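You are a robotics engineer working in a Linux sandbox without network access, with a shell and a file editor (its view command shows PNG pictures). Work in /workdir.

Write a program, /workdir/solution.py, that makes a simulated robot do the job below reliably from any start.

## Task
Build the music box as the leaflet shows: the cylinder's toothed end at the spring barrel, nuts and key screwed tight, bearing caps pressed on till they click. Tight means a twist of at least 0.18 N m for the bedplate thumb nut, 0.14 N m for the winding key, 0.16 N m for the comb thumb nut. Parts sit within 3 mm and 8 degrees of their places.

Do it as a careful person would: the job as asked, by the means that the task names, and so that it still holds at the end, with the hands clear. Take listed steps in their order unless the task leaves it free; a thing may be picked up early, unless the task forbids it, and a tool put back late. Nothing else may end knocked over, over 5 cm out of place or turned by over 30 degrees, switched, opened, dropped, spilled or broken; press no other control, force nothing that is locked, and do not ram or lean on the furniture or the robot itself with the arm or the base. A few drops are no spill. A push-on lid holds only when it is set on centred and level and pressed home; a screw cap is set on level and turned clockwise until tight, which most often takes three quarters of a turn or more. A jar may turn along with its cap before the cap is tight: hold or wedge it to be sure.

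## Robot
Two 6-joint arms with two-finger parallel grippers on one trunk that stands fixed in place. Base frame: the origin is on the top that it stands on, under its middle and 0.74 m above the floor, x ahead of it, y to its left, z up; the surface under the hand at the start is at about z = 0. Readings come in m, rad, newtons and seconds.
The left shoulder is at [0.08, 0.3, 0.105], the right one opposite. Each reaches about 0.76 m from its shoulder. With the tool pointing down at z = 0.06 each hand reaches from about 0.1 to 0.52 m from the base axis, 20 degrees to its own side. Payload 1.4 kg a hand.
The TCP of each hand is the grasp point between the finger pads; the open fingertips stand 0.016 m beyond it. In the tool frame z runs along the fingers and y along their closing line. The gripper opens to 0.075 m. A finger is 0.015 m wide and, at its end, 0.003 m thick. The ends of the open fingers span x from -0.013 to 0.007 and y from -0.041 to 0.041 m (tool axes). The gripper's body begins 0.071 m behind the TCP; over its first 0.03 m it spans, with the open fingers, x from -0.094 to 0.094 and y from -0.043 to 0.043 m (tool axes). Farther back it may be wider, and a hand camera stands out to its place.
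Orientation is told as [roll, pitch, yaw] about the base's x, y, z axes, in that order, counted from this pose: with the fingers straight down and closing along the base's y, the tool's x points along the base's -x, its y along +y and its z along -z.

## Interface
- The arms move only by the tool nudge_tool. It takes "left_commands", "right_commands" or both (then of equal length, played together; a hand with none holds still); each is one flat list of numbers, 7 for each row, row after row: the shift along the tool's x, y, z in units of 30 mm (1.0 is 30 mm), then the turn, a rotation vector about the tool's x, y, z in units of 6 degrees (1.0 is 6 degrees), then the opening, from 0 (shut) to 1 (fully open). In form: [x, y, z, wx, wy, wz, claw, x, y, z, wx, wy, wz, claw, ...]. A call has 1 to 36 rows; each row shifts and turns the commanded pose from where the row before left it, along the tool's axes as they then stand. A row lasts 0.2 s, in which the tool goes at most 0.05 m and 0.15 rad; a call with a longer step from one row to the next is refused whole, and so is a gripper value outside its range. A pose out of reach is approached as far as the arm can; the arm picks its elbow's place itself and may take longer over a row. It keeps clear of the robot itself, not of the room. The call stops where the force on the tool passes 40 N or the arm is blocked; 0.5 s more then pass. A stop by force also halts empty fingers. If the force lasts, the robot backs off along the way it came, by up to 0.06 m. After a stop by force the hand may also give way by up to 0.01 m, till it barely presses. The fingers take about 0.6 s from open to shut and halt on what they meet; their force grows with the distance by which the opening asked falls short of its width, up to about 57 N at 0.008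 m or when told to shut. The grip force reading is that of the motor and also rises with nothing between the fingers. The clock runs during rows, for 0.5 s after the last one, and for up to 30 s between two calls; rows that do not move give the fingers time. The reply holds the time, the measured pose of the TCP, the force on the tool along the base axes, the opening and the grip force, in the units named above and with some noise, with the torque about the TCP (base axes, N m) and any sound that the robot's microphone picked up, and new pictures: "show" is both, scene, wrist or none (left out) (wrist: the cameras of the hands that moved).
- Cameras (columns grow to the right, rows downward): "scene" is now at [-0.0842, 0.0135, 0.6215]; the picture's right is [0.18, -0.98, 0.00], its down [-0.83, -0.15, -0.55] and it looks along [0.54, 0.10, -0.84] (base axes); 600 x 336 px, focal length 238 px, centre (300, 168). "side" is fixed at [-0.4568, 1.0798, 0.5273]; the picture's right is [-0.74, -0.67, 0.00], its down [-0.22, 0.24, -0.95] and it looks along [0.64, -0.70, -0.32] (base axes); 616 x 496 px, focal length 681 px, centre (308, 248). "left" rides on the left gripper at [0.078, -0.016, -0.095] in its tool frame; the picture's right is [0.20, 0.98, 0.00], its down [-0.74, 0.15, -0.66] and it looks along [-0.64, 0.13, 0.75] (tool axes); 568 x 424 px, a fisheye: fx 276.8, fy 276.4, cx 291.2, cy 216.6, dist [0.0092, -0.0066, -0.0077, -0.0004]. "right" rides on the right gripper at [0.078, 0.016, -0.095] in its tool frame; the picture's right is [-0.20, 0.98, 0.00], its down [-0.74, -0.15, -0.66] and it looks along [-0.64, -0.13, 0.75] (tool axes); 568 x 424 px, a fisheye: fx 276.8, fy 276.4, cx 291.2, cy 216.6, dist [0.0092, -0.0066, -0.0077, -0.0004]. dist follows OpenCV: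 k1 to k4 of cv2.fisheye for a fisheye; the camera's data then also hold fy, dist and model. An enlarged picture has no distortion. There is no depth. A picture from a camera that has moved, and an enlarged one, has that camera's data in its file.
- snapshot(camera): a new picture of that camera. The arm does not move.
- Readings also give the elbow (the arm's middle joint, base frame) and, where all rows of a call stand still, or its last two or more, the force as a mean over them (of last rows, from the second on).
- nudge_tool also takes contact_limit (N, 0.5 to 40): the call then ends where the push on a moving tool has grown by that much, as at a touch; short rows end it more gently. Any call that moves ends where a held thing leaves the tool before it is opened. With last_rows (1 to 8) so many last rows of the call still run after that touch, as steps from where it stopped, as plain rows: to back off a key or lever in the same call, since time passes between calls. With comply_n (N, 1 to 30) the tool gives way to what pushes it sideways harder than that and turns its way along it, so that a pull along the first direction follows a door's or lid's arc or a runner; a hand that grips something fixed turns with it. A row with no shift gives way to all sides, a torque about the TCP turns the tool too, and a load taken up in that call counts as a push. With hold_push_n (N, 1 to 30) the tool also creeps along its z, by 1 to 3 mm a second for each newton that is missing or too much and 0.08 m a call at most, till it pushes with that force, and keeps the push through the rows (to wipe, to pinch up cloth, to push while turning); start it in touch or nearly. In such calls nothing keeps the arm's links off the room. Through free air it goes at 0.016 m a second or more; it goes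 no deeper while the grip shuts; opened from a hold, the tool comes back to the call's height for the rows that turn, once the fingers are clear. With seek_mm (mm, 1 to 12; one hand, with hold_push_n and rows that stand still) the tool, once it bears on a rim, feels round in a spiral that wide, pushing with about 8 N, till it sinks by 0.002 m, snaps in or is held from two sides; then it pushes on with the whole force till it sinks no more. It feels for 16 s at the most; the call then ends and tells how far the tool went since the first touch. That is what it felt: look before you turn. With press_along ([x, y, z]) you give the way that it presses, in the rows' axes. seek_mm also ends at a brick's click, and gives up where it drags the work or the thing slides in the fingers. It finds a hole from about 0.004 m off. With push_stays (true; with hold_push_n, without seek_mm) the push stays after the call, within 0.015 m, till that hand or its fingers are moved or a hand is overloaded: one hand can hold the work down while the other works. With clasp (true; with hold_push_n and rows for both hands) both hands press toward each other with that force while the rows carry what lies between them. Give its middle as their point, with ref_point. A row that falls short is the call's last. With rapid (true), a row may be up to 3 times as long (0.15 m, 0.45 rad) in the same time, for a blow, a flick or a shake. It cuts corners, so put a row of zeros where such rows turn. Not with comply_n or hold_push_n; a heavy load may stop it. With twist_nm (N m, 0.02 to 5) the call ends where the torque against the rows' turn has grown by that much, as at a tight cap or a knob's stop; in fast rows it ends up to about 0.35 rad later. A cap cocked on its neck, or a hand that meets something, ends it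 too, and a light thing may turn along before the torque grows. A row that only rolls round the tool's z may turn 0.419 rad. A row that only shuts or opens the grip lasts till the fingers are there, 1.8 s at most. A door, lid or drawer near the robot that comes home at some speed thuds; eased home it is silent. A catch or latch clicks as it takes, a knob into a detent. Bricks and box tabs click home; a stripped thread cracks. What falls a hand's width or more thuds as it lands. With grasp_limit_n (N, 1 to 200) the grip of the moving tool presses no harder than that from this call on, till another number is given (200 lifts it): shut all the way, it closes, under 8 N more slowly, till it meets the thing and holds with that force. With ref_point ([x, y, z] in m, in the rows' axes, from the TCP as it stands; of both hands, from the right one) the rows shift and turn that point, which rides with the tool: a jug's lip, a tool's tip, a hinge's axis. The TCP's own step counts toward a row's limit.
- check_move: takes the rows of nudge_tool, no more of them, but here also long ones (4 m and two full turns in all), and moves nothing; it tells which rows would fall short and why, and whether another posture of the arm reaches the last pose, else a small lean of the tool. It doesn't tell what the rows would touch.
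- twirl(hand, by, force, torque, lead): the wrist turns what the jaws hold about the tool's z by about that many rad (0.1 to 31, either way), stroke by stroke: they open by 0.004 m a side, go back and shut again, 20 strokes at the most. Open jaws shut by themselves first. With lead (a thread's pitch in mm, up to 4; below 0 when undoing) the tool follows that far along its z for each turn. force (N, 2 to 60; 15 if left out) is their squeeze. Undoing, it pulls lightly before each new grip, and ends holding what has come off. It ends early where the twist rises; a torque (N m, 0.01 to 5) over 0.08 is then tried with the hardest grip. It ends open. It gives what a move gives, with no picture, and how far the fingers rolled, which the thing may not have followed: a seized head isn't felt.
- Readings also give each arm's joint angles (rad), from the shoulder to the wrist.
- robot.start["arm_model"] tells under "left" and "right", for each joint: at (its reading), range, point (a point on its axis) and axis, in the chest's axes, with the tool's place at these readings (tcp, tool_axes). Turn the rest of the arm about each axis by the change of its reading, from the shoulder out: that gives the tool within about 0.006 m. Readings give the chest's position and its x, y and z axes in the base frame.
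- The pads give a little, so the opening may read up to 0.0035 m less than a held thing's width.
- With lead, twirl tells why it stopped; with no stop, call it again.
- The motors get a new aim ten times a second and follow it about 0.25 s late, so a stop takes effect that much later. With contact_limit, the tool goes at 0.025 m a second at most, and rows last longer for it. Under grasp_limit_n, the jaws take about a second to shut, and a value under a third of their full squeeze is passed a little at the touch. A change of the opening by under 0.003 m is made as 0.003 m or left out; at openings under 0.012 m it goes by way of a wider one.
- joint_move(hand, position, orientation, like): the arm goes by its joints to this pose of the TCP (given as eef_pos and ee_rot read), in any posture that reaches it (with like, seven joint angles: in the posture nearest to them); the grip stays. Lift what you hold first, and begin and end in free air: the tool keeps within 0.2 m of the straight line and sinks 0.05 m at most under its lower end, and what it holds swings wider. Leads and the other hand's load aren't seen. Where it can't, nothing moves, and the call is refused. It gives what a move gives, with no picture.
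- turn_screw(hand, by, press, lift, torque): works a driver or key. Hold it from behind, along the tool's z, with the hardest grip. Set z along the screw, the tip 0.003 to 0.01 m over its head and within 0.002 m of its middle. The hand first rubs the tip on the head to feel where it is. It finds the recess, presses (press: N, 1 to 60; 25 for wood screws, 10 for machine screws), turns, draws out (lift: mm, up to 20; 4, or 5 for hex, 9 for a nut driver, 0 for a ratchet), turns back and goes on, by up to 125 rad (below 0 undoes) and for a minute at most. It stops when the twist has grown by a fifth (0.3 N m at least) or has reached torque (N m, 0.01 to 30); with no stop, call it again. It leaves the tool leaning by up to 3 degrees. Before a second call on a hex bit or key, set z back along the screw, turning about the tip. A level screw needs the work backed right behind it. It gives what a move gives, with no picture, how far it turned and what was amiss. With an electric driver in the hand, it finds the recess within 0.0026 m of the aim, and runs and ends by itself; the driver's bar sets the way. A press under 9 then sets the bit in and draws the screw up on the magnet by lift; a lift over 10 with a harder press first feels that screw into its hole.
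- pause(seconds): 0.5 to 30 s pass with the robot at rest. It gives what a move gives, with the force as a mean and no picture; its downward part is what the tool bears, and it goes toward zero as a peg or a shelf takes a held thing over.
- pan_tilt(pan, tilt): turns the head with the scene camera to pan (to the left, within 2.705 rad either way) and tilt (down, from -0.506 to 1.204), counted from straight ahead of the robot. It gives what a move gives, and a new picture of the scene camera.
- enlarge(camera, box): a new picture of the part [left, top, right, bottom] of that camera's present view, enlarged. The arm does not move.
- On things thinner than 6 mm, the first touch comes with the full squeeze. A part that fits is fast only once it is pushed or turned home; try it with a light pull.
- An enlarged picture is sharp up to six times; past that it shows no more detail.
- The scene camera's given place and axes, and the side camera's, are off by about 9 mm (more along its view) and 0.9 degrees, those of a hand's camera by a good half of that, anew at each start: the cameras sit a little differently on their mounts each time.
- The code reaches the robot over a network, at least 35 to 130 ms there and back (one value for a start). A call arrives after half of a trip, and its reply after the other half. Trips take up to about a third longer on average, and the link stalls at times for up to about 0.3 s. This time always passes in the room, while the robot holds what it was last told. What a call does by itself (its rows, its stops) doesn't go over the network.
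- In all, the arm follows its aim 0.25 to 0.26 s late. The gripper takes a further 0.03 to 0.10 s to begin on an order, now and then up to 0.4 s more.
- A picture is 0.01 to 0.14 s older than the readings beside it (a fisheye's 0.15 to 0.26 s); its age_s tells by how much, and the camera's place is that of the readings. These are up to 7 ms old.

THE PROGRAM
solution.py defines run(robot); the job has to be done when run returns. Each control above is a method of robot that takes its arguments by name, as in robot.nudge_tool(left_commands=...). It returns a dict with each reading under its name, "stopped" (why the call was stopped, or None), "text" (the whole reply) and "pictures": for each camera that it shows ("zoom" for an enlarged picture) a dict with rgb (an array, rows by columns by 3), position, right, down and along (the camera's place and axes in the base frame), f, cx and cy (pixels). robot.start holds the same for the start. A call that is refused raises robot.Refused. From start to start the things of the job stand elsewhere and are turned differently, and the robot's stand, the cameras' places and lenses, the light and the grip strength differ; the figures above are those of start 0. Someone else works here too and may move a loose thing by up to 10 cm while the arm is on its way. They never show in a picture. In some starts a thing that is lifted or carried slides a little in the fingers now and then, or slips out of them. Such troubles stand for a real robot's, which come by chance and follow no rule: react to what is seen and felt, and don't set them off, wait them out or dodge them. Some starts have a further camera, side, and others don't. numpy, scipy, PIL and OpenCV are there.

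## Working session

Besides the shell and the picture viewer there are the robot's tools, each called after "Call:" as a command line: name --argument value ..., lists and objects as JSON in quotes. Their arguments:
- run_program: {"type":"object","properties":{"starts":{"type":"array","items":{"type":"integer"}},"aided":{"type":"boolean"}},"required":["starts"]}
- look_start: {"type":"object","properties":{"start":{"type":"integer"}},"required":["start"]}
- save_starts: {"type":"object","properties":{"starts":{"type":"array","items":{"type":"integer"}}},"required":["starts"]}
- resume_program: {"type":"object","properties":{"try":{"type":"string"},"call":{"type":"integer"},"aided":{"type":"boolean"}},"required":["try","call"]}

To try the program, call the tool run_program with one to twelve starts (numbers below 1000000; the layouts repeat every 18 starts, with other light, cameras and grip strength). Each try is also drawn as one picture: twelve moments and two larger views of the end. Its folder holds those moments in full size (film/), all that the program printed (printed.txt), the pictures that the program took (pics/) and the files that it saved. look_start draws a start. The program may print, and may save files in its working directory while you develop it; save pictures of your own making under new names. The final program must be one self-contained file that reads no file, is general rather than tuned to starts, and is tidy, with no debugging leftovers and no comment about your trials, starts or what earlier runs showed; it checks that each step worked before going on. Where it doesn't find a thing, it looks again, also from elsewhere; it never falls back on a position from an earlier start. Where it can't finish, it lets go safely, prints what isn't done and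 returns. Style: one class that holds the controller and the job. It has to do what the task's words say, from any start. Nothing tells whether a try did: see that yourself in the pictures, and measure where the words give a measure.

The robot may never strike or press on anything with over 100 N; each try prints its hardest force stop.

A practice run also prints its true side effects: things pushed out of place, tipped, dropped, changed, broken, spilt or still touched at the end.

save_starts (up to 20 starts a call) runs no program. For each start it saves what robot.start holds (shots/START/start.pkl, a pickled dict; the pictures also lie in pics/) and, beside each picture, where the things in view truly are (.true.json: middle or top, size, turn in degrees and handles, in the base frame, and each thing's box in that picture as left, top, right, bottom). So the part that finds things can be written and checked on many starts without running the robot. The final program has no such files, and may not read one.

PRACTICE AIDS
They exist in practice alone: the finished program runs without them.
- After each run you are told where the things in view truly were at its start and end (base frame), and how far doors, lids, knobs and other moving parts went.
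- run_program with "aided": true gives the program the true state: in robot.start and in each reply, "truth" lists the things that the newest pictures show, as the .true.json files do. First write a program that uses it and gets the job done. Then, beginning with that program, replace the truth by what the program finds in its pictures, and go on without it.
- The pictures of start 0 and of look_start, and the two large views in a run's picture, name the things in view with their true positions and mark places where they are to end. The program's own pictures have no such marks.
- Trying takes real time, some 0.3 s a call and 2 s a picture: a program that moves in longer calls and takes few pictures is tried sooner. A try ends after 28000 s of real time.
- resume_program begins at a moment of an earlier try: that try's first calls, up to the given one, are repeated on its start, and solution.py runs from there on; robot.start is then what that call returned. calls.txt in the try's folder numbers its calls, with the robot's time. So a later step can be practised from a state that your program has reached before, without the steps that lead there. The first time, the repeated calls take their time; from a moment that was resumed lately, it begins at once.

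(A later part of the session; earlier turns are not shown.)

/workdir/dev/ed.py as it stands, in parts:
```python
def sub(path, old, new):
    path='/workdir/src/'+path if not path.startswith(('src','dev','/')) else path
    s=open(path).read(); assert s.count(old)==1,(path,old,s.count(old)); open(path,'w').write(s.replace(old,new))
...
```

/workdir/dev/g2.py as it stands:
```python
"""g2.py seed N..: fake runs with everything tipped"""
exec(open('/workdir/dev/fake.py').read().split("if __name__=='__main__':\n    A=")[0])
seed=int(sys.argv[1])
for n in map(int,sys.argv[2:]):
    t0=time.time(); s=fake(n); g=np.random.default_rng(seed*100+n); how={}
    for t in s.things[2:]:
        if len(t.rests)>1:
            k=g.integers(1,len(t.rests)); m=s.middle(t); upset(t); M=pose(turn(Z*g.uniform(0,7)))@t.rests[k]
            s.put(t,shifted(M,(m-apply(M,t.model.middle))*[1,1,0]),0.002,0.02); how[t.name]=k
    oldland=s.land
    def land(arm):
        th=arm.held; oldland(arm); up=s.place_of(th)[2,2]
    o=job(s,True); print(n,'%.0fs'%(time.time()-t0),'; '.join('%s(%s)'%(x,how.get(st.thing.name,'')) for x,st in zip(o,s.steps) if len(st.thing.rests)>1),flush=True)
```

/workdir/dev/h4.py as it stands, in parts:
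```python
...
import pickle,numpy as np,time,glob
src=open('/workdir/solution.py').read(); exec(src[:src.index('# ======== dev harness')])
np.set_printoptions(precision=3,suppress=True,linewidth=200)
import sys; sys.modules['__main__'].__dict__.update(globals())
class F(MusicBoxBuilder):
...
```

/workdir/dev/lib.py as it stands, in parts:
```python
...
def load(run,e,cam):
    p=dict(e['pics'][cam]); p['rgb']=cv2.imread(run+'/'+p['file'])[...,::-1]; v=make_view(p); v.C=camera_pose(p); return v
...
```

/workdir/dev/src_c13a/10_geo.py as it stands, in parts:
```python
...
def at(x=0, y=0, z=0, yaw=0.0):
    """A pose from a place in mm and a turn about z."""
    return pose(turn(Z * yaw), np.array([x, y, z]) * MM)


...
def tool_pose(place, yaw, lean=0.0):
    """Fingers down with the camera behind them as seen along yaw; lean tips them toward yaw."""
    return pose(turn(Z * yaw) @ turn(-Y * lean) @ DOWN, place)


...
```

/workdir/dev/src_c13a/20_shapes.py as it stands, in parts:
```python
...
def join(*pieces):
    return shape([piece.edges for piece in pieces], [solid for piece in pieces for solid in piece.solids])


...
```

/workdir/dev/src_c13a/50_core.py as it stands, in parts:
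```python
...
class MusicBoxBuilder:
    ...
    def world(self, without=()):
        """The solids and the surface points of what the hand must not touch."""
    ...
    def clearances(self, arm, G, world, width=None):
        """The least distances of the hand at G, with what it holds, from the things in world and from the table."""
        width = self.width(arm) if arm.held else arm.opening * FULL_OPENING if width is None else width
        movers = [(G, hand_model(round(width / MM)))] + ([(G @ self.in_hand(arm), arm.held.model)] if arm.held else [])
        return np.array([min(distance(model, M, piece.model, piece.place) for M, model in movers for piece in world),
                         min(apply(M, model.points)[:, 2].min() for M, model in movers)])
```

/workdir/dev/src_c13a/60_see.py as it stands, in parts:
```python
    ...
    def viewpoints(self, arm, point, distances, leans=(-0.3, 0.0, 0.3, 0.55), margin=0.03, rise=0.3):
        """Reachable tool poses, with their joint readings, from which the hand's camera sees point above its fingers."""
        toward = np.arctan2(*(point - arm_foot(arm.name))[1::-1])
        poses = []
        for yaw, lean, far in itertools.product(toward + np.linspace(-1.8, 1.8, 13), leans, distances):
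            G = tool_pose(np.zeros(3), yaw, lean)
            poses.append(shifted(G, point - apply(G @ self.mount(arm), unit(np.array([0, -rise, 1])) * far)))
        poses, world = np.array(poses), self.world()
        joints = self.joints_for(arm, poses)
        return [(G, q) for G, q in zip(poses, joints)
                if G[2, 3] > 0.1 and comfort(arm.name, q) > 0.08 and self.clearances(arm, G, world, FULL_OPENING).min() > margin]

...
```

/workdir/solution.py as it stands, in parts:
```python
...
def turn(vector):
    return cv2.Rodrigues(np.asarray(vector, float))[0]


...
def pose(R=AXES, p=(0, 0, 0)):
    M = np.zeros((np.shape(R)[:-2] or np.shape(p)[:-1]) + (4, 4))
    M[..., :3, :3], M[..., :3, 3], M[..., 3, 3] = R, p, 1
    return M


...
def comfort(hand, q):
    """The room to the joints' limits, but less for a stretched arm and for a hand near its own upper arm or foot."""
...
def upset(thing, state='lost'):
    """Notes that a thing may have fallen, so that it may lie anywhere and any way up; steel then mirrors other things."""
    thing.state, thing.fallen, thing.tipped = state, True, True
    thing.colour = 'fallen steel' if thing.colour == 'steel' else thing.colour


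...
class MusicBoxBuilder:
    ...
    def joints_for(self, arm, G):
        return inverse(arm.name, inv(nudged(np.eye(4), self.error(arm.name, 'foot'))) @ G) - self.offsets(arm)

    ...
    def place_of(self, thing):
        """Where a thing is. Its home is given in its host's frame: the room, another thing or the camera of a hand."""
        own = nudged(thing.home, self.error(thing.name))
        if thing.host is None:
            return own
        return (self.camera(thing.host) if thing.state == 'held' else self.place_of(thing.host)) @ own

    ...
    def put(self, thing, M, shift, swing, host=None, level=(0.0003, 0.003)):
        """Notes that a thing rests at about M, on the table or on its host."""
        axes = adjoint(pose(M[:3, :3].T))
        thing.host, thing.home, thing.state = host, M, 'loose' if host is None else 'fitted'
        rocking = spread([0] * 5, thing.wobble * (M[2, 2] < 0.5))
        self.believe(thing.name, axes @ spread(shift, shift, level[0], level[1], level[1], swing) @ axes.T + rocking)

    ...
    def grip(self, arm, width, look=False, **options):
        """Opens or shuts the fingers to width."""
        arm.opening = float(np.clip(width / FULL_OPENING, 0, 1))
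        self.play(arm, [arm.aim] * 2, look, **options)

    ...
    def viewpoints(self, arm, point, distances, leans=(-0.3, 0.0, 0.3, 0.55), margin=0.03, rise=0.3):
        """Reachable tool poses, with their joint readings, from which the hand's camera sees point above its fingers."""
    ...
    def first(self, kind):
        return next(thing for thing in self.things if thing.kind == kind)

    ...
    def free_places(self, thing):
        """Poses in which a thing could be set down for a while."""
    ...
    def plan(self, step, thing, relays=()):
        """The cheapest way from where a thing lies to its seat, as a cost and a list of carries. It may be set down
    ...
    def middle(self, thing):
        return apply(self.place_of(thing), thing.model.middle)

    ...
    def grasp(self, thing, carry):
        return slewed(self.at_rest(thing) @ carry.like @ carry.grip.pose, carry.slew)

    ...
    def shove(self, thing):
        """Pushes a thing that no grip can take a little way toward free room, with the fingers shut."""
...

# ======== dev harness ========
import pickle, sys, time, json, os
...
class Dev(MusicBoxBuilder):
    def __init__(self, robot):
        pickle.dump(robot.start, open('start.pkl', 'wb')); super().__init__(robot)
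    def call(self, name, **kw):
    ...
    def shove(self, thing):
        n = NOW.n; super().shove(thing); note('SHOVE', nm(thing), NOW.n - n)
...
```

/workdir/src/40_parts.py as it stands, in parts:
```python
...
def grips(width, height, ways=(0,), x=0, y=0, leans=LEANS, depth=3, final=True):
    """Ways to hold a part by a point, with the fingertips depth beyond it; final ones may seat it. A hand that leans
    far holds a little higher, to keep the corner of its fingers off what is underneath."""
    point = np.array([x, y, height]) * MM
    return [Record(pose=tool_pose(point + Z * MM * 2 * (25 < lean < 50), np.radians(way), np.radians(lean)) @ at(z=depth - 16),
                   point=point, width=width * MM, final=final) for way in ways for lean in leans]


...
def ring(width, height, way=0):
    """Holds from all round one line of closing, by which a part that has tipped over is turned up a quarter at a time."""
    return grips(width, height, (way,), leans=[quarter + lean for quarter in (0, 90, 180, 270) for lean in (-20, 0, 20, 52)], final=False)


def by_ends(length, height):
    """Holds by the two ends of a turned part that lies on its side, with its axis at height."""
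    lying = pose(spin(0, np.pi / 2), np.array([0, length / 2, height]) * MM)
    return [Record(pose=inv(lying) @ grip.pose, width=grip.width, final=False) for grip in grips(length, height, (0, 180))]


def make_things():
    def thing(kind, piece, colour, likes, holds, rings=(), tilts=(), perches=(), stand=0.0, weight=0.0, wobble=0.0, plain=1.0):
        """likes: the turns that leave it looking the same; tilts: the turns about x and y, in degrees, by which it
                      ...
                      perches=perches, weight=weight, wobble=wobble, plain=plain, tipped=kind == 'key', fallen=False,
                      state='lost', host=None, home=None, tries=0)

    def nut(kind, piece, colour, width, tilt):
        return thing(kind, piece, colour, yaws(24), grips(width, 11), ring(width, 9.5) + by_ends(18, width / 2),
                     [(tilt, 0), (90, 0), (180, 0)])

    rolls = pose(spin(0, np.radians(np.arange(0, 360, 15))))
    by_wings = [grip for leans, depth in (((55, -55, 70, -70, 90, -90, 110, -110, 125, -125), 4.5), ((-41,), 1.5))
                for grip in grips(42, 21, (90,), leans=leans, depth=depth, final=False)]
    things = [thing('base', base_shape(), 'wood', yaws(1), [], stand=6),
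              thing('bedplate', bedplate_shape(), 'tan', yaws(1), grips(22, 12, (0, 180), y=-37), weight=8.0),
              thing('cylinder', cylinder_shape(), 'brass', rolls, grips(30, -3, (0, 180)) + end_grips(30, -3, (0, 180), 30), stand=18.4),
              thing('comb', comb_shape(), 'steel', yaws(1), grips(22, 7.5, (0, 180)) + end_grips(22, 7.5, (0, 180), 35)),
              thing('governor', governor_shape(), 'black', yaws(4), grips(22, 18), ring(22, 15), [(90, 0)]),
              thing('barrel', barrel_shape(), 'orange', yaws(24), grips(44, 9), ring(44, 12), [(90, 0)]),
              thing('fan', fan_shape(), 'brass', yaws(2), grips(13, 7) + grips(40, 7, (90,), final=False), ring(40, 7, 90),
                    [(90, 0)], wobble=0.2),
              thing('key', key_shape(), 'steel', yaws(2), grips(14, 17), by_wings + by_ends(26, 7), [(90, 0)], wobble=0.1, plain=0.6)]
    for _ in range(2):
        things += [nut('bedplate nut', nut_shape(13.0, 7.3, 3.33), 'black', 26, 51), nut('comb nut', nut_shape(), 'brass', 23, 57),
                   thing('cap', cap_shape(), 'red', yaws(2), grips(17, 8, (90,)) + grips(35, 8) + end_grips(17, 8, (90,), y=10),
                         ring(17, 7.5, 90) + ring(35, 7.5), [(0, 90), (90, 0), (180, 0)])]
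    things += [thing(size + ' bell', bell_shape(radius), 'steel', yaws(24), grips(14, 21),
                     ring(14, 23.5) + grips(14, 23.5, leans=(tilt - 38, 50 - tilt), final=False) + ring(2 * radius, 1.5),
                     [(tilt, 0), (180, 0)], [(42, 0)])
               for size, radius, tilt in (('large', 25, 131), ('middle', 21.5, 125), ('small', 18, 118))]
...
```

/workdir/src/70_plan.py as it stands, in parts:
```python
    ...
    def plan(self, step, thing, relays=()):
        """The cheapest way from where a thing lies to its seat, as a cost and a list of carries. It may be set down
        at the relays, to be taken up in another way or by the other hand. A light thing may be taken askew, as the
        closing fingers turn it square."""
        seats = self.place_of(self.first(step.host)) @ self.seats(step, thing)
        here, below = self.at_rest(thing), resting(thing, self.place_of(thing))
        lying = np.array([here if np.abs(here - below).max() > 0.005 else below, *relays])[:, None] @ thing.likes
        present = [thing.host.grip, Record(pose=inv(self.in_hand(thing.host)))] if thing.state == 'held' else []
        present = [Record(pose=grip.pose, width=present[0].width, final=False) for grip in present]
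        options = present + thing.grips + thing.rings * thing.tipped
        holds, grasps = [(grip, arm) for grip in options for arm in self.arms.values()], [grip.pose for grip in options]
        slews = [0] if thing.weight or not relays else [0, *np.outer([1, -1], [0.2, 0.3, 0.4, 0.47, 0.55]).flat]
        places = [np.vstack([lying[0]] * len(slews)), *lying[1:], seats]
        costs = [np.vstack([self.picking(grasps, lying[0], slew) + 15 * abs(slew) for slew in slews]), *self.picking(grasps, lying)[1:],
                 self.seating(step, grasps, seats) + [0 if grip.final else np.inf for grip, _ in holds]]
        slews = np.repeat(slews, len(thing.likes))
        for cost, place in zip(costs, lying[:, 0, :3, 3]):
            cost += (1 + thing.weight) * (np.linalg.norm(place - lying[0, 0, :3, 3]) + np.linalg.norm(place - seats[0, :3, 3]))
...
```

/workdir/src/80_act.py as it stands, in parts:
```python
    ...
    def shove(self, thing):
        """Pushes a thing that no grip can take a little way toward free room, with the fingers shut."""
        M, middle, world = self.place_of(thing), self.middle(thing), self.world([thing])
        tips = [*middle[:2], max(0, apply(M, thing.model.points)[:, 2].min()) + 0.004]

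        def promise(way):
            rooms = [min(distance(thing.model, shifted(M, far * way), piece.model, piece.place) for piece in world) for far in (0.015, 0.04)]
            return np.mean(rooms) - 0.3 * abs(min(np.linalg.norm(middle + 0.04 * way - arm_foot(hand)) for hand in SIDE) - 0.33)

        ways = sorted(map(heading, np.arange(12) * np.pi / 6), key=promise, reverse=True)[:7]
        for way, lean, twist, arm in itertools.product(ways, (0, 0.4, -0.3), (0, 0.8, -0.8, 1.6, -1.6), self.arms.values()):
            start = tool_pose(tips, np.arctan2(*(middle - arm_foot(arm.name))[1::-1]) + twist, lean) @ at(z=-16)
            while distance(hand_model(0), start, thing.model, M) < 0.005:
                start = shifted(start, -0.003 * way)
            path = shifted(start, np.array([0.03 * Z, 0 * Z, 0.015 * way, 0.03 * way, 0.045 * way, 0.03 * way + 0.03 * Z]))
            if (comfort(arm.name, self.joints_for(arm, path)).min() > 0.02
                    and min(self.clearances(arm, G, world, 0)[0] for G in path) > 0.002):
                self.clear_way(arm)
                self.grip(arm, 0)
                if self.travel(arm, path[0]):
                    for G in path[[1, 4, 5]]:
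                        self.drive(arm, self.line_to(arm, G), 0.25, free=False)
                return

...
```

```bash
cd /workdir; cat > dev/h6.py <<'E'
import pickle,numpy as np,time,glob
src=open('/workdir/solution.py').read(); exec(src[:src.index('# ======== dev harness')])
np.set_printoptions(precision=3,suppress=True,linewidth=200)
import sys; sys.modules['__main__'].__dict__.update(globals())
class F(MusicBoxBuilder):
    def __init__(s): pass
d='/workdir/runs/050_start2716/'
s=F(); vars(s).update(pickle.load(open(d+'state_1526.pkl','rb'))); s.reading=pickle.load(open(d+'start.pkl','rb'))
log={e['n']:e for e in pickle.load(open(d+'log.pkl','rb'))}
th=s.first('key'); st=s.steps[12]
print(th.state,s.middle(th),'\n',s.place_of(th))
for t in s.things: print(t.name,t.state,s.middle(t) if t.home is not None else None)
for n in range(1524,1533):
    e=log[n]; print(n,e.get('name'),e['things'].get(th.name)[0], e['things'].get(th.name)[1][:3,3], e['things'].get(th.name)[1][:3,2])
def show():
    t0=time.time(); c,cs=s.plan(st,th,s.free_places(th)); print('cost',c,[(x.arm.name,x.grip.width,round(x.slew,2),x.goal[:3,3]) for x in cs],time.time()-t0)
    if cs: print(' comfort',comfort(cs[0].arm.name,s.joints_for(cs[0].arm,s.grasp(th,cs[0]))))
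    return cs
cs=show()
s.put(th,log[1529]['things'][th.name][1],0.001,0.01); cs2=show()
s.failures.append((cs[0].arm,s.grasp(th,cs[0]))); show()
upset(th,'loose'); show()
print([len(s.viewpoints(a,s.middle(th),(0.17,0.22),margin=0.02)) for a in s.arms.values()])
print([len(s.viewpoints(a,s.middle(th),(0.17,0.22,0.3),margin=0.02)) for a in s.arms.values()])
E
python3 -W ignore dev/h6.py; grep -n "152[5-9] \|153[0-5] " runs/050_start2716/trace.txt | cut -c1-220 | head -30
```

```text
loose [0.13  0.377 0.007] 
 [[ 0.971 -0.085 -0.222  0.134]
 [-0.221  0.02  -0.975  0.39 ]
 [ 0.087  0.996  0.     0.007]
 [ 0.     0.     0.     1.   ]]
('base', 0) loose [0.295 0.234 0.055]
('bedplate', 1) fitted [0.274 0.235 0.055]
('cylinder', 2) fitted [0.287 0.235 0.058]
('comb', 3) fitted [0.248 0.234 0.062]
('governor', 4) fitted [0.302 0.134 0.057]
('barrel', 5) fitted [0.301 0.336 0.045]
('fan', 6) fitted [0.301 0.134 0.07 ]
('key', 7) loose [0.13  0.377 0.007]
('bedplate nut', 8) loose [ 0.072 -0.236  0.011]
('comb nut', 9) fitted [0.238 0.197 0.083]
('cap', 10) fitted [0.287 0.3   0.076]
('bedplate nut', 11) fitted [0.238 0.334 0.049]
('comb nut', 12) fitted [0.238 0.272 0.083]
('cap', 13) fitted [0.287 0.169 0.075]
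('large bell', 14) loose [0.098 0.071 0.013]
('middle bell', 15) loose [ 0.43  -0.168  0.013]
('small bell', 16) loose [ 0.12  -0.079  0.013]Traceback (most recent call last):
  File "/workdir/dev/h6.py", line 14, in <module>
    e=log[n]; print(n,e.get('name'),e['things'].get(th.name)[0], e['things'].get(th.name)[1][:3,3], e['things'].get(th.name)[1][:3,2])
                                    ~^^^^^^^^^^
KeyError: 'things'
```

```bash
cd /workdir; python3 - <<'E'
s=open('dev/h6.py').read()
s=s.replace("    e=log[n]; print(n,e.get('name'),e['things'].get(th.name)[0], e['things'].get(th.name)[1][:3,3], e['things'].get(th.name)[1][:3,2])","    e=log[n]\n    if 'things' in e: print(n,e.get('name'),e['things'].get(th.name)[0], e['things'].get(th.name)[1][:3,3], e['things'].get(th.name)[1][:3,2]); last=e")
s=s.replace("log[1529]['things']","last['things']")
open('dev/h6.py','w').write(s)
E
python3 -W ignore dev/h6.py | tail -n +22; grep -n "152[5-9]\|153[0-5]" runs/050_start2716/trace.txt | cut -c1-220 | head -30
```

```text
('small bell', 16) loose [ 0.12  -0.079  0.013]
1525 nudge_tool loose [0.134 0.39  0.007] [-0.222 -0.975  0.   ]
1526 enlarge loose [0.134 0.39  0.007] [-0.222 -0.975  0.   ]
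1527 nudge_tool loose [0.134 0.39  0.007] [-0.222 -0.975  0.   ]
1528 enlarge loose [0.133 0.386 0.007] [-0.147 -0.989  0.001]
1223:[1526]   see l base#0 0.93 n166 s1.1 [-0.8 -0.4 -0.2 -0.9  2.5 -0.8]
1224:[1526]   see l bedplate#1 0.86 n131 s0.9 [-0.1 -0.2 -0.1 -0.8 -0.5  1.5]
1225:[1526]   see l governor#4 0.80 n83 s1.4 [-0.3 -0.  -0.1 -3.  -4.3 -3.9]
1226:[1526]   see l fan#6 0.85 n159 s0.6 [-0.4  0.4  0.1  1.   3.8  3. ]
1227:[1526] sits True [-0.39 -0.41  0.05] [1. 3.]
1228:[1526] DONE 11 fan
1229:[1526] CHECKPOINT before 12 key clock 1977.0 real 2867
1230:[1526] ADVANCE key clock 1977
1231:[1526] plan key#7 [13. 38.  1.] 2.1s left lean 35 -> [0.27 0.53 0.01]; left lean 55 -> [0.3 0.5 0. ]; left lean 0 -> [0.3  0.34 0.06];
1232:[1528]   see l key#7 0.64 n273 s3.9 [-2.4 -6.7  1.   2.1 72.1 77.9]
1233:[1528] FAILED [('take', 2265), ('take', 1716)]
1234:[1528] took False 0.0578 [-0.5 -0.7  1.3]
1235:[1528] ADVANCE key clock 1986
1236:[1528] plan key#7 [13. 37.  1.] 2.3s
1237:[1528] plan key#7 [13. 37.  1.] 2.9s
1238:[1528] SHOVE key#7 0
1239:[1528] ADVANCE key clock 1986
1240:[1531]   see s base#0 0.84 n513 s2.9 [-0.4  0.3  0.4  0.3 -1.3  0.1]Traceback (most recent call last):
  File "/workdir/dev/h6.py", line 15, in <module>
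    if 'things' in e: print(n,e.get('name'),e['things'].get(th.name)[0], e['things'].get(th.name)[1][:3,3], e['things'].get(th.name)[1][:3,2]); last=e
                                            ~~~~~~~~~~~~~~~~~~~~~~~~^^^
TypeError: 'NoneType' object is not subscriptable
```

```bash
cd /workdir; sed -i 's/range(1524,1533)/range(1524,1529)/' dev/h6.py; python3 -W ignore dev/h6.py | tail -n +27; ls runs/050_start2716/p15[2-3]*
```

```text
cost 35.96904275598743 [('left', 0.042, np.float64(-0.4), array([0.27 , 0.53 , 0.007])), ('left', 0.042, np.float64(0.0), array([0.3, 0.5, 0. ])), ('left', 0.014, np.float64(0.0), array([0.301, 0.336, 0.057]))] 1.4461314678192139
 comfort 0.026627681947435033
cost 37.36002457963936 [('left', 0.042, np.float64(-0.55), array([0.27 , 0.53 , 0.007])), ('left', 0.042, np.float64(0.0), array([0.3, 0.5, 0. ])), ('left', 0.014, np.float64(0.0), array([0.301, 0.336, 0.057]))] 1.369584083557129
 comfort 0.03187361967768587
cost 39.62257142153483 [('left', 0.042, np.float64(-0.55), array([0.27 , 0.53 , 0.007])), ('left', 0.042, np.float64(0.0), array([0.3, 0.5, 0. ])), ('left', 0.014, np.float64(0.0), array([0.301, 0.336, 0.057]))] 1.3614952564239502
 comfort 0.03187361967768587
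cost 39.62257142153483 [('left', 0.042, np.float64(-0.55), array([0.27 , 0.53 , 0.007])), ('left', 0.042, np.float64(0.0), array([0.3, 0.5, 0. ])), ('left', 0.014, np.float64(0.0), array([0.301, 0.336, 0.057]))] 1.4137108325958252
 comfort 0.03187361967768587
[0, 0]
[0, 0]
runs/050_start2716/p1525_left.png
runs/050_start2716/p1526_zoom.png
runs/050_start2716/p1527_left.png
runs/050_start2716/p1528_zoom.png
runs/050_start2716/p1530_scene.png
runs/050_start2716/p1531_zoom.png
runs/050_start2716/p1532_zoom.png
runs/050_start2716/p1533_zoom.png
runs/050_start2716/p1534_zoom.png
runs/050_start2716/p1535_zoom.png
runs/050_start2716/p1536_zoom.png
runs/050_start2716/p1537_zoom.png
runs/050_start2716/p1538_zoom.png
runs/050_start2716/p1539_zoom.png
```

```bash
cd /workdir; cat dev/fake.py
```

```text
"""kinematic stand-in: fake.py [-r seed] [-v] N.. runs the job's planning and routes with perfect sensing"""
exec(open('/workdir/dev/t_plan.py').read().split("if __name__=='__main__':\n  for n")[0])
import traceback
class Fake(MusicBoxBuilder):
    def init(s): s.ev=[]; s.w={h:FULL_OPENING for h in SIDE}; s.path=0.0; s.tall=[]; s.reading=dict(s.reading,clock=0)
    def call(s,name,**k): return {}
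    def play(s,*a,**k): return True
    def resync(s,arm): s.synced=arm
    def width(s,arm): return arm.grip.width if arm.held else s.w[arm.name]
    def grip(s,arm,width,look=False,**k):
        arm.opening=float(np.clip(width/FULL_OPENING,0,1)); s.w[arm.name]=width or s.want-0.0015
    def take(s,thing,c):
        s.want=c.grip.width; s.ev.append('%s%.0f'%(c.arm.name[0],lean(c.goal@c.grip.pose))); c.slew and s.ev.append('Slew'); return super().take(thing,c)
    def drive(s,arm,route,pace=1.0,look=False,free=True,**k):
        if not (len(route) and np.isfinite(route).all()): return False
        if s.going:
            W=s.world(); R=[s.clearances(arm,s.tool(arm,q),W).min() for q in route]; c=comfort(arm.name,np.array(route)).min()
            if min(R)<min(0.002,R[0],R[-1])-0.001: s.ev.append('HIT%.0f'%(min(R)*1e3))
            if c<-0.03: s.ev.append('SELF%.2f'%c)
            if arm.held: s.tall+= [s.tool(arm,q)[2,3] for q in route]
        s.path+=np.abs(np.diff([arm.q,*route],axis=0)).max(1).sum(); arm.q=np.array(route[-1]); return True
    going=False
    def travel(s,arm,goal,*a,**k):
        s.going=True; r=super().travel(arm,goal,*a,**k); s.going=False
        if not r: s.ev.append('NOTRAVEL'+('H' if arm.held else '')); s.bad=(arm,arm.q.copy(),goal)
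        if not r and STOP: raise KeyboardInterrupt
        return r
    def route(s,arm,end):
        t=time.time(); r=super().route(arm,end); t=time.time()-t; s.rt+=t
        if t>3 or not r: s.ev.append('T%.0f%s'%(t,'' if r else 'X'))
        return r
    rt=0
    def settle(s,arm,goal,*a,**k):
        end=s.joints_for(arm,goal)
        if joint_room(end)<-0.02 or np.abs(end-arm.q).max()>0.4: return np.inf
        arm.q=end; return 0.0
    def study(s,*a): return True
    def see_held(s,*a): return True
    def sight(s,*a): return True
    def sits(s,*a): return True
    def find(s,things): return not any(t.state=='lost' for t in things)
    def lower(s,arm,step,v):
        q=s.joints_for(arm,shifted(s.seat_pose(step,v),Z*step.stop)@inv(s.in_hand(arm)))
        if joint_room(q)>-0.02: arm.q=q; return True
    def press(s,*a): return True
    def bear(s,*a): return 0.0
    def screw(s,step):
        n=max(len(s.arc(a,step.thing)) for a in s.arms.values()); s.ev.append('/%.1f'%(0.1*n-0.1)); s.put(step.thing,step.seat,0.001,0.01,step.thing.host); return n>=6
    def failed(s,arm,G):
        f=traceback.extract_stack()[-2]; s.ev.append('F:%s'%f.name); return super().failed(arm,G)
STOP=False
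def fake(n,seed=None):
    s=setup(n); s.__class__=Fake; s.init(); s.robot.Refused=ZeroDivisionError
    if seed is not None:
        g=np.random.default_rng(seed*100+n)
        for t in s.things[1:]:
            M=s.place_of(t)
            for _ in range(100):
                N=pose(turn(Z*g.uniform(0,7)*(t is not s.bedplate))@M[:3,:3],M[:3,3]+heading(g.uniform(0,7))*g.uniform(0,0.06))
                far=min(np.linalg.norm(N[:2,3]-arm_foot(h)[:2]) for h in SIDE)
                if far<0.6 and all(distance(t.model,N,p.model,p.place)>0.015 for p in s.world([t])): s.put(t,N,0.002,0.02); break
    for a in s.arms.values(): s.drive(a,s.line_to(a,shifted(s.tool(a),0.05*Z-0.04*heading(a.q[0])))); s.park(a)
    return s
def job(s,verbose=False):
    o=[]
    for st in s.steps:
        s.ev=[]; p=[s.middle(t)[:2].round(2).tolist() for t in s.things if t.kind==st.kind and t.state=='loose']
        try: s.do(st)
        except Stuck as e:
            s.ev.append('STUCK'+str(p)); th=st.thing or s.first(st.kind); st.thing=th; s.put(th,st.seat,0.001,0.01,s.first(st.host))
            for a in s.arms.values(): a.held=None
        w=' '.join(s.ev[:7]+s.ev[7:][-1:])
        if verbose or any(c.isupper() for c in w) or len([e for e in s.ev if e[0] in 'lr'])>2 or any(e[0] in 'lr' and int(e[1:])>32 for e in s.ev[-1:]): o.append('%s: %s'%(st.kind,w))
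    s.ev=[]; s.withdraw(); return o+s.ev
if __name__=='__main__':
    A=sys.argv[1:]; seed=None
    if '-r' in A: i=A.index('-r'); seed=int(A[i+1]); del A[i:i+2]
    for n in [int(a) for a in A if a.isdigit()]:
        t=time.time(); s=fake(n,seed); o=job(s,'-v' in A); print(n,'%.0fs (%.0f) path %.0f z %.0f/%.0f'%(time.time()-t,s.rt,s.path,np.mean(s.tall)*1e3,np.max(s.tall)*1e3),'; '.join(o),flush=True)
```

View /workdir/runs/050_start2716/p1527_left.png

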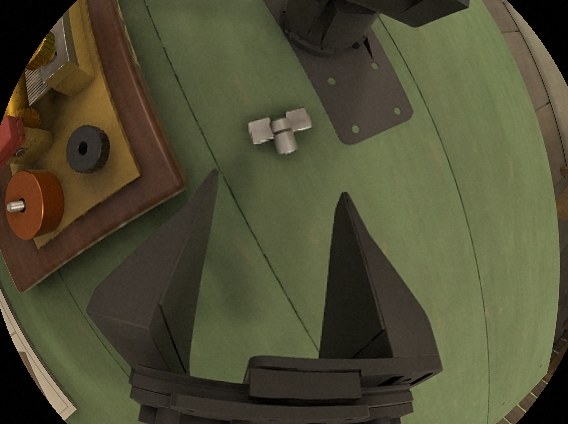

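```bash
cd /workdir; cat > dev/h7.py <<'E'
import pickle,numpy as np,time,glob,copy
src=open('/workdir/solution.py').read(); exec(src[:src.index('# ======== dev harness')])
np.set_printoptions(precision=3,suppress=True,linewidth=200)
import sys; sys.modules['__main__'].__dict__.update(globals())
class F(MusicBoxBuilder):
    def __init__(s): s.moved=[]
    def grip(s,arm,w,**k): arm.opening=0
    def clear_way(s,a): pass
    def travel(s,arm,G,**k): s.moved.append(G); return False
d='/workdir/runs/050_start2716/'
g=np.random.default_rng(0)
for k in range(16):
    s=F(); vars(s).update(pickle.load(open(d+'state_1526.pkl','rb'))); s.reading=pickle.load(open(d+'start.pkl','rb'))
    th=s.first('key'); st=s.steps[12]; M=s.place_of(th)
    sh=np.r_[g.normal(0,0.005,2)-[0.001,0.004],0]; yaw=g.normal(0.07,0.06)
    s.put(th,pose(turn(Z*yaw)@M[:3,:3],M[:3,3]+sh),0.001,0.01)
    c,cs=s.plan(st,th,s.free_places(th))
    t=time.time(); s.shove(th)
    print(sh[:2]*1e3,round(yaw,2),'cost %.1f'%c,[(x.arm.name[0],x.grip.width,round(float(x.slew),2)) for x in cs],'shove',len(s.moved),'%.1fs'%(time.time()-t),[len(s.viewpoints(a,s.middle(th),(0.17,0.22),margin=0.02)) for a in s.arms.values()])
E
python3 -W ignore dev/h7.py
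```

```text
[-0.371 -4.661] 0.11 cost 36.3 [('l', 0.042, -0.55), ('l', 0.042, 0.0), ('l', 0.014, 0.0)] shove 0 0.5s [0, 0]
[-0.475 -6.678] 0.09 cost 40.4 [('l', 0.042, -0.55), ('l', 0.042, 0.0), ('l', 0.014, 0.0)] shove 0 0.5s [0, 0]
[5.52  0.735] 0.03 cost 23.3 [('l', 0.026000000000000002, 0.0), ('l', 0.042, 0.0), ('l', 0.014, 0.0)] shove 0 0.5s [1, 0]
[-7.327 -7.116] 0.07 cost inf [] shove 0 0.6s [0, 0]
[-12.625  -5.094] -0.0 cost inf [] shove 0 0.6s [0, 0]
[-4.661 -6.721] 0.05 cost inf [] shove 0 0.6s [0, 0]
[1.058 1.213] 0.06 cost 33.1 [('l', 0.042, -0.55), ('l', 0.042, 0.0), ('l', 0.014, 0.0)] shove 0 0.6s [1, 0]
[ 5.832 -7.326] 0.09 cost 32.7 [('l', 0.042, -0.4), ('l', 0.042, 0.0), ('l', 0.014, 0.0)] shove 0 0.6s [1, 0]
[ 3.517 -3.53 ] 0.03 cost 33.3 [('l', 0.042, -0.4), ('l', 0.042, 0.0), ('l', 0.014, 0.0)] shove 0 0.6s [1, 0]
[-5.609 -6.289] 0.08 cost inf [] shove 0 0.6s [0, 0]
[-6.048 -5.046] 0.06 cost inf [] shove 0 0.6s [0, 0]
[ 1.704 -2.927] 0.09 cost 29.1 [('l', 0.026000000000000002, -0.2), ('l', 0.042, 0.0), ('l', 0.014, 0.0)] shove 0 0.6s [1, 0]
[-4.269 -4.648] 0.12 cost inf [] shove 0 0.6s [0, 0]
[  6.467 -10.295] 0.16 cost 35.3 [('l', 0.042, -0.47), ('l', 0.042, 0.0), ('l', 0.014, 0.0)] shove 0 0.5s [0, 0]
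[ 5.729 -0.093] 0.09 cost 30.5 [('l', 0.026000000000000002, -0.2), ('l', 0.042, 0.0), ('l', 0.014, 0.0)] shove 0 0.5s [1, 0]
[-2.57  3.29] 0.19 cost 37.9 [('l', 0.042, -0.47), ('l', 0.042, 0.0), ('l', 0.014, 0.0)] shove 0 0.5s [1, 0]
```

```bash
cd /workdir; cat > dev/h8.py <<'E'
exec(open('/workdir/dev/h7.py').read().split("g=np.random")[0])
s=F(); vars(s).update(pickle.load(open(d+'state_1526.pkl','rb'))); s.reading=pickle.load(open(d+'start.pkl','rb'))
th=s.first('key'); arm=s.arms['left']; W=s.world([th])
for p in ([0.123,0.37,0.004],[0.11,0.355,0.004]):
  print(p)
  to=np.arctan2(p[1]-0.3,p[0]-0.06)
  for lean in np.arange(-1.0,0.81,0.2):
    row=[]
    for tw in np.arange(-2.4,2.41,0.4):
        G=tool_pose(p,to+tw,lean)@at(z=-16); c=comfort('left',s.joints_for(arm,G)); cl=s.clearances(arm,G,W,0)
        row.append('%5.2f/%3.0f'%(c,cl[0]*1e3) if c>-0.1 else '    .    ')
    print('%4.1f'%lean,' '.join(row))
E
python3 -W ignore dev/h8.py
```

```text
[0.123, 0.37, 0.004]
-1.0     .         .     -0.04/-41  0.02/-41  0.08/-26  0.12/ -9  0.07/ 18 -0.01/ 21 -0.09/ 14     .         .         .         .    
-0.8     .         .     -0.04/-42 -0.01/-34  0.02/-19  0.06/ -7  0.05/ 18 -0.03/ 17     .         .         .         .         .    
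-0.6     .         .     -0.04/-24 -0.03/-19 -0.04/-19 -0.02/ -0  0.03/ 17 -0.05/ 16     .         .         .         .         .    
-0.4     .         .     -0.09/-15 -0.02/-14 -0.09/-11     .     -0.07/ 12 -0.08/  0     .         .         .         .         .    
-0.2     .         .         .     -0.03/ -2     .         .         .         .         .         .         .         .         .    
-0.0     .         .         .     -0.10/ -0 -0.09/ -7     .         .         .         .         .         .         .         .    
 0.2     .         .         .         .     -0.06/ -8     .         .         .         .         .         .         .         .    
 0.4     .         .         .         .         .         .         .         .         .         .         .         .         .    
 0.6     .         .         .         .         .         .         .         .         .         .         .         .         .    
 0.8     .         .         .         .         .         .         .         .         .         .         .         .         .    
[0.11, 0.355, 0.004]
-1.0     .         .         .     -0.05/-42  0.01/-37  0.05/-19 -0.03/  7 -0.10/  8     .         .         .         .         .    
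-0.8     .         .         .         .     -0.06/-19 -0.02/-17 -0.05/  6     .         .         .         .         .         .    
-0.6     .         .         .         .         .         .     -0.07/  5     .         .         .         .         .         .    
-0.4     .         .         .         .         .         .         .         .         .         .         .         .         .    
-0.2     .         .         .         .         .         .         .         .         .         .         .         .         .    
-0.0     .         .         .         .         .         .         .         .         .         .         .         .         .    
 0.2     .         .         .         .         .         .         .         .         .         .         .         .         .    
 0.4     .         .         .         .         .         .         .         .         .         .         .         .         .    
 0.6     .         .         .         .         .         .         .         .         .         .         .         .         .    
 0.8     .         .         .         .         .         .         .         .         .         .         .         .         .    
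```

```bash
cd /workdir/dev && python3 - <<'E'
from ed import *
sub('40_parts.py', "grips(14, 17), by_wings + by_ends(26, 7), [(90, 0)], wobble=0.1, plain=0.6)]", "grips(14, 17) + by_wings + by_ends(26, 7), ring(14, 5, 90),\n                    [(90, 0)], wobble=0.1, plain=0.6)]")
sub('70_plan.py', "thing.rings * thing.tipped", "thing.rings * thing.fallen")
sub('60_see.py', "toward + np.linspace(-1.8, 1.8, 13), leans", "toward + 0.3 * np.arange(-10, 11), leans")
sub('80_act.py', "(0, 0.4, -0.3), (0, 0.8", "(0, 0.4, -0.3, -0.65), (0, 0.8")
E
cd ..; grep -n "\.grips\b" src/*.py | cut -c1-150; python3 dev/build.py x_full; python3 - <<'E'
s=open('/workdir/dev/h7.py').read()
s=s.replace("    c,cs=s.plan(","    new=make_things()[7]; th.grips,th.rings=new.grips,new.rings; upset(th,'loose')\n    c,cs=s.plan(")
s=s.replace("round(float(x.slew),2)) for","round(float(x.slew),2),x.goal[2,2].round(1)) for")
open('/workdir/dev/h7.py','w').write(s)
E
python3 -W ignore dev/h7.py | sed 's/np.float64//g'
```

```text
src/70_plan.py:85:        options = present + thing.grips + thing.rings * thing.fallen
src/80_act.py:329:        return tool_pose(apply(self.place_of(thing), thing.grips[0].point) + rise * Z, yaw, TURNING_LEAN) @ at(z=-13)
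src/80_act.py:338:        good[good] = [self.clearances(arm, G, world, thing.grips[0].width + 0.01).min() > 0.002 for G in poses[good]]
src/80_act.py:367:        thing, width = step.thing, step.thing.grips[0].width
[-0.371 -4.661] 0.11 cost 36.3 [('l', 0.042, -0.55, (0.0)), ('l', 0.042, 0.0, (1.0)), ('l', 0.014, 0.0, (1.0))] shove 1 0.5s [0, 0]
[-0.475 -6.678] 0.09 cost 40.4 [('l', 0.042, -0.55, (0.0)), ('l', 0.042, 0.0, (1.0)), ('l', 0.014, 0.0, (1.0))] shove 1 0.6s [0, 0]
[5.52  0.735] 0.03 cost 23.3 [('l', 0.026000000000000002, 0.0, (0.0)), ('l', 0.042, 0.0, (1.0)), ('l', 0.014, 0.0, (1.0))] shove 1 0.6s [1, 0]
[-7.327 -7.116] 0.07 cost inf [] shove 0 0.8s [0, 0]
[-12.625  -5.094] -0.0 cost inf [] shove 0 0.8s [0, 0]
[-4.661 -6.721] 0.05 cost inf [] shove 1 0.6s [0, 0]
[1.058 1.213] 0.06 cost 33.1 [('l', 0.042, -0.55, (0.0)), ('l', 0.042, 0.0, (1.0)), ('l', 0.014, 0.0, (1.0))] shove 1 0.5s [1, 0]
[ 5.832 -7.326] 0.09 cost 32.7 [('l', 0.042, -0.4, (0.0)), ('l', 0.042, 0.0, (1.0)), ('l', 0.014, 0.0, (1.0))] shove 1 0.6s [1, 0]
[ 3.517 -3.53 ] 0.03 cost 33.3 [('l', 0.042, -0.4, (0.0)), ('l', 0.042, 0.0, (1.0)), ('l', 0.014, 0.0, (1.0))] shove 1 0.5s [1, 0]
[-5.609 -6.289] 0.08 cost inf [] shove 1 0.6s [0, 0]
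[-6.048 -5.046] 0.06 cost inf [] shove 1 0.7s [0, 0]
[ 1.704 -2.927] 0.09 cost 29.1 [('l', 0.026000000000000002, -0.2, (0.0)), ('l', 0.042, 0.0, (1.0)), ('l', 0.014, 0.0, (1.0))] shove 1 0.5s [1, 0]
[-4.269 -4.648] 0.12 cost inf [] shove 1 0.6s [0, 0]
[  6.467 -10.295] 0.16 cost 35.3 [('l', 0.042, -0.47, (0.0)), ('l', 0.042, 0.0, (1.0)), ('l', 0.014, 0.0, (1.0))] shove 0 0.9s [0, 0]
[ 5.729 -0.093] 0.09 cost 25.5 [('l', 0.014, 0.0, (0.0)), ('l', 0.042, 0.0, (1.0)), ('l', 0.014, 0.0, (1.0))] shove 1 0.6s [1, 0]
[-2.57  3.29] 0.19 cost 37.9 [('l', 0.042, -0.47, (0.0)), ('l', 0.042, 0.0, (1.0)), ('l', 0.014, 0.0, (1.0))] shove 1 0.5s [1, 0]
```

```bash
cd /workdir; sed -i 's/ring(14, 5, 90)/ring(14, 3.5, 90)/' src/40_parts.py; python3 dev/build.py x_full; python3 -W ignore dev/h7.py | sed 's/np.float64//g'
```

```text
[-0.371 -4.661] 0.11 cost 36.3 [('l', 0.042, -0.55, (0.0)), ('l', 0.042, 0.0, (1.0)), ('l', 0.014, 0.0, (1.0))] shove 1 0.5s [0, 0]
[-0.475 -6.678] 0.09 cost 40.4 [('l', 0.042, -0.55, (0.0)), ('l', 0.042, 0.0, (1.0)), ('l', 0.014, 0.0, (1.0))] shove 1 0.6s [0, 0]
[5.52  0.735] 0.03 cost 23.3 [('l', 0.026000000000000002, 0.0, (0.0)), ('l', 0.042, 0.0, (1.0)), ('l', 0.014, 0.0, (1.0))] shove 1 0.7s [1, 0]
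[-7.327 -7.116] 0.07 cost inf [] shove 0 0.8s [0, 0]
[-12.625  -5.094] -0.0 cost inf [] shove 0 0.9s [0, 0]
[-4.661 -6.721] 0.05 cost inf [] shove 1 0.6s [0, 0]
[1.058 1.213] 0.06 cost 25.9 [('l', 0.014, 0.0, (0.0)), ('l', 0.042, 0.0, (1.0)), ('l', 0.014, 0.0, (1.0))] shove 1 0.5s [1, 0]
[ 5.832 -7.326] 0.09 cost 32.7 [('l', 0.042, -0.4, (0.0)), ('l', 0.042, 0.0, (1.0)), ('l', 0.014, 0.0, (1.0))] shove 1 0.6s [1, 0]
[ 3.517 -3.53 ] 0.03 cost 25.7 [('l', 0.014, 0.0, (0.0)), ('l', 0.042, 0.0, (1.0)), ('l', 0.014, 0.0, (1.0))] shove 1 0.5s [1, 0]
[-5.609 -6.289] 0.08 cost inf [] shove 1 0.6s [0, 0]
[-6.048 -5.046] 0.06 cost inf [] shove 1 0.7s [0, 0]
[ 1.704 -2.927] 0.09 cost 29.1 [('l', 0.026000000000000002, -0.2, (0.0)), ('l', 0.042, 0.0, (1.0)), ('l', 0.014, 0.0, (1.0))] shove 1 0.5s [1, 0]
[-4.269 -4.648] 0.12 cost inf [] shove 1 0.6s [0, 0]
[  6.467 -10.295] 0.16 cost 35.3 [('l', 0.042, -0.47, (0.0)), ('l', 0.042, 0.0, (1.0)), ('l', 0.014, 0.0, (1.0))] shove 0 0.9s [0, 0]
[ 5.729 -0.093] 0.09 cost 25.5 [('l', 0.014, 0.0, (0.0)), ('l', 0.042, 0.0, (1.0)), ('l', 0.014, 0.0, (1.0))] shove 1 0.6s [1, 0]
[-2.57  3.29] 0.19 cost 37.9 [('l', 0.042, -0.47, (0.0)), ('l', 0.042, 0.0, (1.0)), ('l', 0.014, 0.0, (1.0))] shove 1 0.5s [1, 0]
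```

```bash
cd /workdir/dev && python3 - <<'E'
from ed import *
sub('40_parts.py', "grips(14, 17) + by_wings + by_ends(26, 7), ring(14, 3.5, 90),\n                    [(90, 0)], wobble=0.1, plain=0.6)]","grips(14, 17), by_wings + by_ends(26, 7), [(90, 0)], wobble=0.1, plain=0.6)]")
sub('70_plan.py', "thing.rings * thing.fallen", "thing.rings * thing.tipped")
sub('40_parts.py', "125, -125), 4.5)", "125, -125, 131, -131), 4.5)")
E
cd ..; python3 dev/build.py x_full; python3 -W ignore dev/h7.py | sed 's/np.float64//g'
```

```text
[-0.371 -4.661] 0.11 cost 36.3 [('l', 0.042, -0.55, (0.0)), ('l', 0.042, 0.0, (1.0)), ('l', 0.014, 0.0, (1.0))] shove 1 0.5s [0, 0]
[-0.475 -6.678] 0.09 cost 40.4 [('l', 0.042, -0.55, (0.0)), ('l', 0.042, 0.0, (1.0)), ('l', 0.014, 0.0, (1.0))] shove 1 0.6s [0, 0]
[5.52  0.735] 0.03 cost 23.3 [('l', 0.026000000000000002, 0.0, (0.0)), ('l', 0.042, 0.0, (1.0)), ('l', 0.014, 0.0, (1.0))] shove 1 0.6s [1, 0]
[-7.327 -7.116] 0.07 cost inf [] shove 0 0.9s [0, 0]
[-12.625  -5.094] -0.0 cost inf [] shove 0 0.9s [0, 0]
[-4.661 -6.721] 0.05 cost inf [] shove 1 0.6s [0, 0]
[1.058 1.213] 0.06 cost 33.1 [('l', 0.042, -0.55, (0.0)), ('l', 0.042, 0.0, (1.0)), ('l', 0.014, 0.0, (1.0))] shove 1 0.5s [1, 0]
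[ 5.832 -7.326] 0.09 cost 32.7 [('l', 0.042, -0.4, (0.0)), ('l', 0.042, 0.0, (1.0)), ('l', 0.014, 0.0, (1.0))] shove 1 0.7s [1, 0]
[ 3.517 -3.53 ] 0.03 cost 33.3 [('l', 0.042, -0.4, (0.0)), ('l', 0.042, 0.0, (1.0)), ('l', 0.014, 0.0, (1.0))] shove 1 0.6s [1, 0]
[-5.609 -6.289] 0.08 cost inf [] shove 1 0.6s [0, 0]
[-6.048 -5.046] 0.06 cost inf [] shove 1 0.7s [0, 0]
[ 1.704 -2.927] 0.09 cost 29.1 [('l', 0.026000000000000002, -0.2, (0.0)), ('l', 0.042, 0.0, (1.0)), ('l', 0.014, 0.0, (1.0))] shove 1 0.5s [1, 0]
[-4.269 -4.648] 0.12 cost inf [] shove 1 0.6s [0, 0]
[  6.467 -10.295] 0.16 cost 35.3 [('l', 0.042, -0.47, (0.0)), ('l', 0.042, 0.0, (1.0)), ('l', 0.014, 0.0, (1.0))] shove 0 0.9s [0, 0]
[ 5.729 -0.093] 0.09 cost 30.5 [('l', 0.026000000000000002, -0.2, (0.0)), ('l', 0.042, 0.0, (1.0)), ('l', 0.014, 0.0, (1.0))] shove 1 0.6s [1, 0]
[-2.57  3.29] 0.19 cost 37.9 [('l', 0.042, -0.47, (0.0)), ('l', 0.042, 0.0, (1.0)), ('l', 0.014, 0.0, (1.0))] shove 1 0.5s [1, 0]
```

```bash
cd /workdir/dev && python3 - <<'E'
from ed import *
sub('40_parts.py', "125, -125, 131, -131), 4.5)", "125, -125), 4.5)")
E
cd ..; python3 dev/build.py x_full; (timeout 550 python3 -W ignore dev/fake.py 0 1 2 3 4 5 6 7 8 > /tmp/f1.txt 2>&1 &  timeout 550 python3 -W ignore dev/fake.py 9 10 11 12 13 14 15 16 17 > /tmp/f2.txt 2>&1; wait); cat /tmp/f1.txt /tmp/f2.txt | cut -c1-300
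```

```text
0 33s (18) path 87 z 110/169 large bell: r48
1 34s (20) path 91 z 107/169 key: l20 l55 r10 /2.4
2 26s (16) path 76 z 109/173 
3 28s (17) path 97 z 108/203 bedplate: l40
4 37s (20) path 86 z 106/183 cylinder: l40 T4; key: l0 l55 l0 /3.8
5 26s (15) path 73 z 106/172 key: l0 l41 l10 /3.8
6 32s (17) path 85 z 105/169 
7 27s (15) path 91 z 103/174 key: l0 l55 l10 /3.2
8 40s (26) path 86 z 122/326 bedplate: l30 T6 l10 T6; governor: r30 Slew l0; key: l0 l55 l0 /3.8
9 24s (16) path 79 z 108/173 
10 42s (20) path 89 z 105/170 comb: r30 Slew; key: l0 l41 l10 /3.4
11 30s (18) path 75 z 104/172 small bell: l40
12 27s (16) path 91 z 106/173 key: l0 l41 l10 /3.8
13 29s (18) path 96 z 108/172 bedplate: l0 T3; key: l0 l41 l0 /3.8; middle bell: r40
14 26s (17) path 97 z 106/172 
15 26s (16) path 83 z 108/200 bedplate: l40
16 25s (14) path 73 z 109/189 key: l35 Slew l55 l0 /3.8; middle bell: l40
17 22s (14) path 67 z 116/191 
```

```bash
cd /workdir; (timeout 560 python3 -W ignore dev/g2.py 1 0 3 6 9 > /tmp/f1.txt 2>&1 &  timeout 560 python3 -W ignore dev/g2.py 2 10 13 16 17 > /tmp/f2.txt 2>&1; wait); cat /tmp/f1.txt /tmp/f2.txt | cut -c1-520
```

```text
0 185s bedplate nut: l19 l20 /3.8(2); bedplate nut: l52 r19 l20 /3.8(3); cap: l38 l38(3); cap: l52 Slew r52 l10(3); comb nut: r33 l20 /3.8(2); comb nut: l38 r13 l20 /3.6(3); governor: r52 r20(1); barrel: l38(1); fan: r0 r52 r10(1); key: r41 Slew l0 /3.8(1); large bell: r21 r51 l20(1); middle bell: l35 r45 l20(2); small bell: r24 r48 l30(2)
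3 156s bedplate nut: l19 l20 /3.8(2); bedplate nut: l19 l30 /3.8(2); cap: l0 l48 l0(2); cap: l0 l48 l0(2); comb nut: r20 l0 /3.8(1); comb nut: l52 r13 l20 /3.8(3); governor: l0 r38 l0(1); barrel: l0 l38(1); fan: r0 r52 l0(1); key: l41 l10 /3.8(1); large bell: l11 r51 l20(1); middle bell: r3 r48 l10(2); small bell: l42 r38 l20(2)
6 118s bedplate nut: l20 /3.8(1); bedplate nut: l48 /3.8(1); cap: l52 l0(1); cap: l38 l0(2); comb nut: r52 l38 /3.8(3); comb nut: r38 l38 /3.8(3); governor: r0 r52 l0(1); barrel: l38(1); fan: r52 l0(1); key: l55 l0 /3.8(1); large bell: l11 r51 l10(1); middle bell: r28 l20(1); small bell: l42 r38 l20(2)
10 193s bedplate nut: l20 /3.8(1); bedplate nut: l19 r20 /3.8(2); cap: l0 l52 l10(1); cap: l52 r38 r10(3); comb nut: r30 /3.8(1); comb nut: r13 r30 /3.8(2); governor: r0 r38(1); barrel: l0 l38(1); fan: r0 r52 r0(1); key: l41 l10 /3.4(1); large bell: r29 l51 r20(2); middle bell: r36 r45 r20(2); small bell: r48 r10(1)
13 146s bedplate nut: l20 /3.8(1); bedplate nut: l52 r19 l20 /3.8(3); cap: r38 l38(3); cap: l52 r52 l10(3); comb nut: r13 l20 /3.8(2); comb nut: r38 r13 l20 /3.6(3); governor: r20 r52 r20(1); barrel: l38(1); fan: l52 Slew r10(1); key: l55 l0 /3.8(1); large bell: r30 r51 l20(2); middle bell: r17 r48 l20(1); small bell: l42 r38 l30(2)
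16 128s bedplate nut: l30 /1.7(1); bedplate nut: l19 l20 /3.8(2); cap: l48 l0(2); cap: l52 Slew l0(1); comb nut: r52 l13 l20 /3.8(3); comb nut: l38 r13 l20 /3.8(3); governor: r52 Slew l0(1); barrel: l38(1); fan: r0 r52 l0(1); key: l30 Slew l41 l0 /3.8(1); large bell: l11 r51 l10(1); middle bell: r36 r48 l10(2); small bell: l28 l10(1)
```

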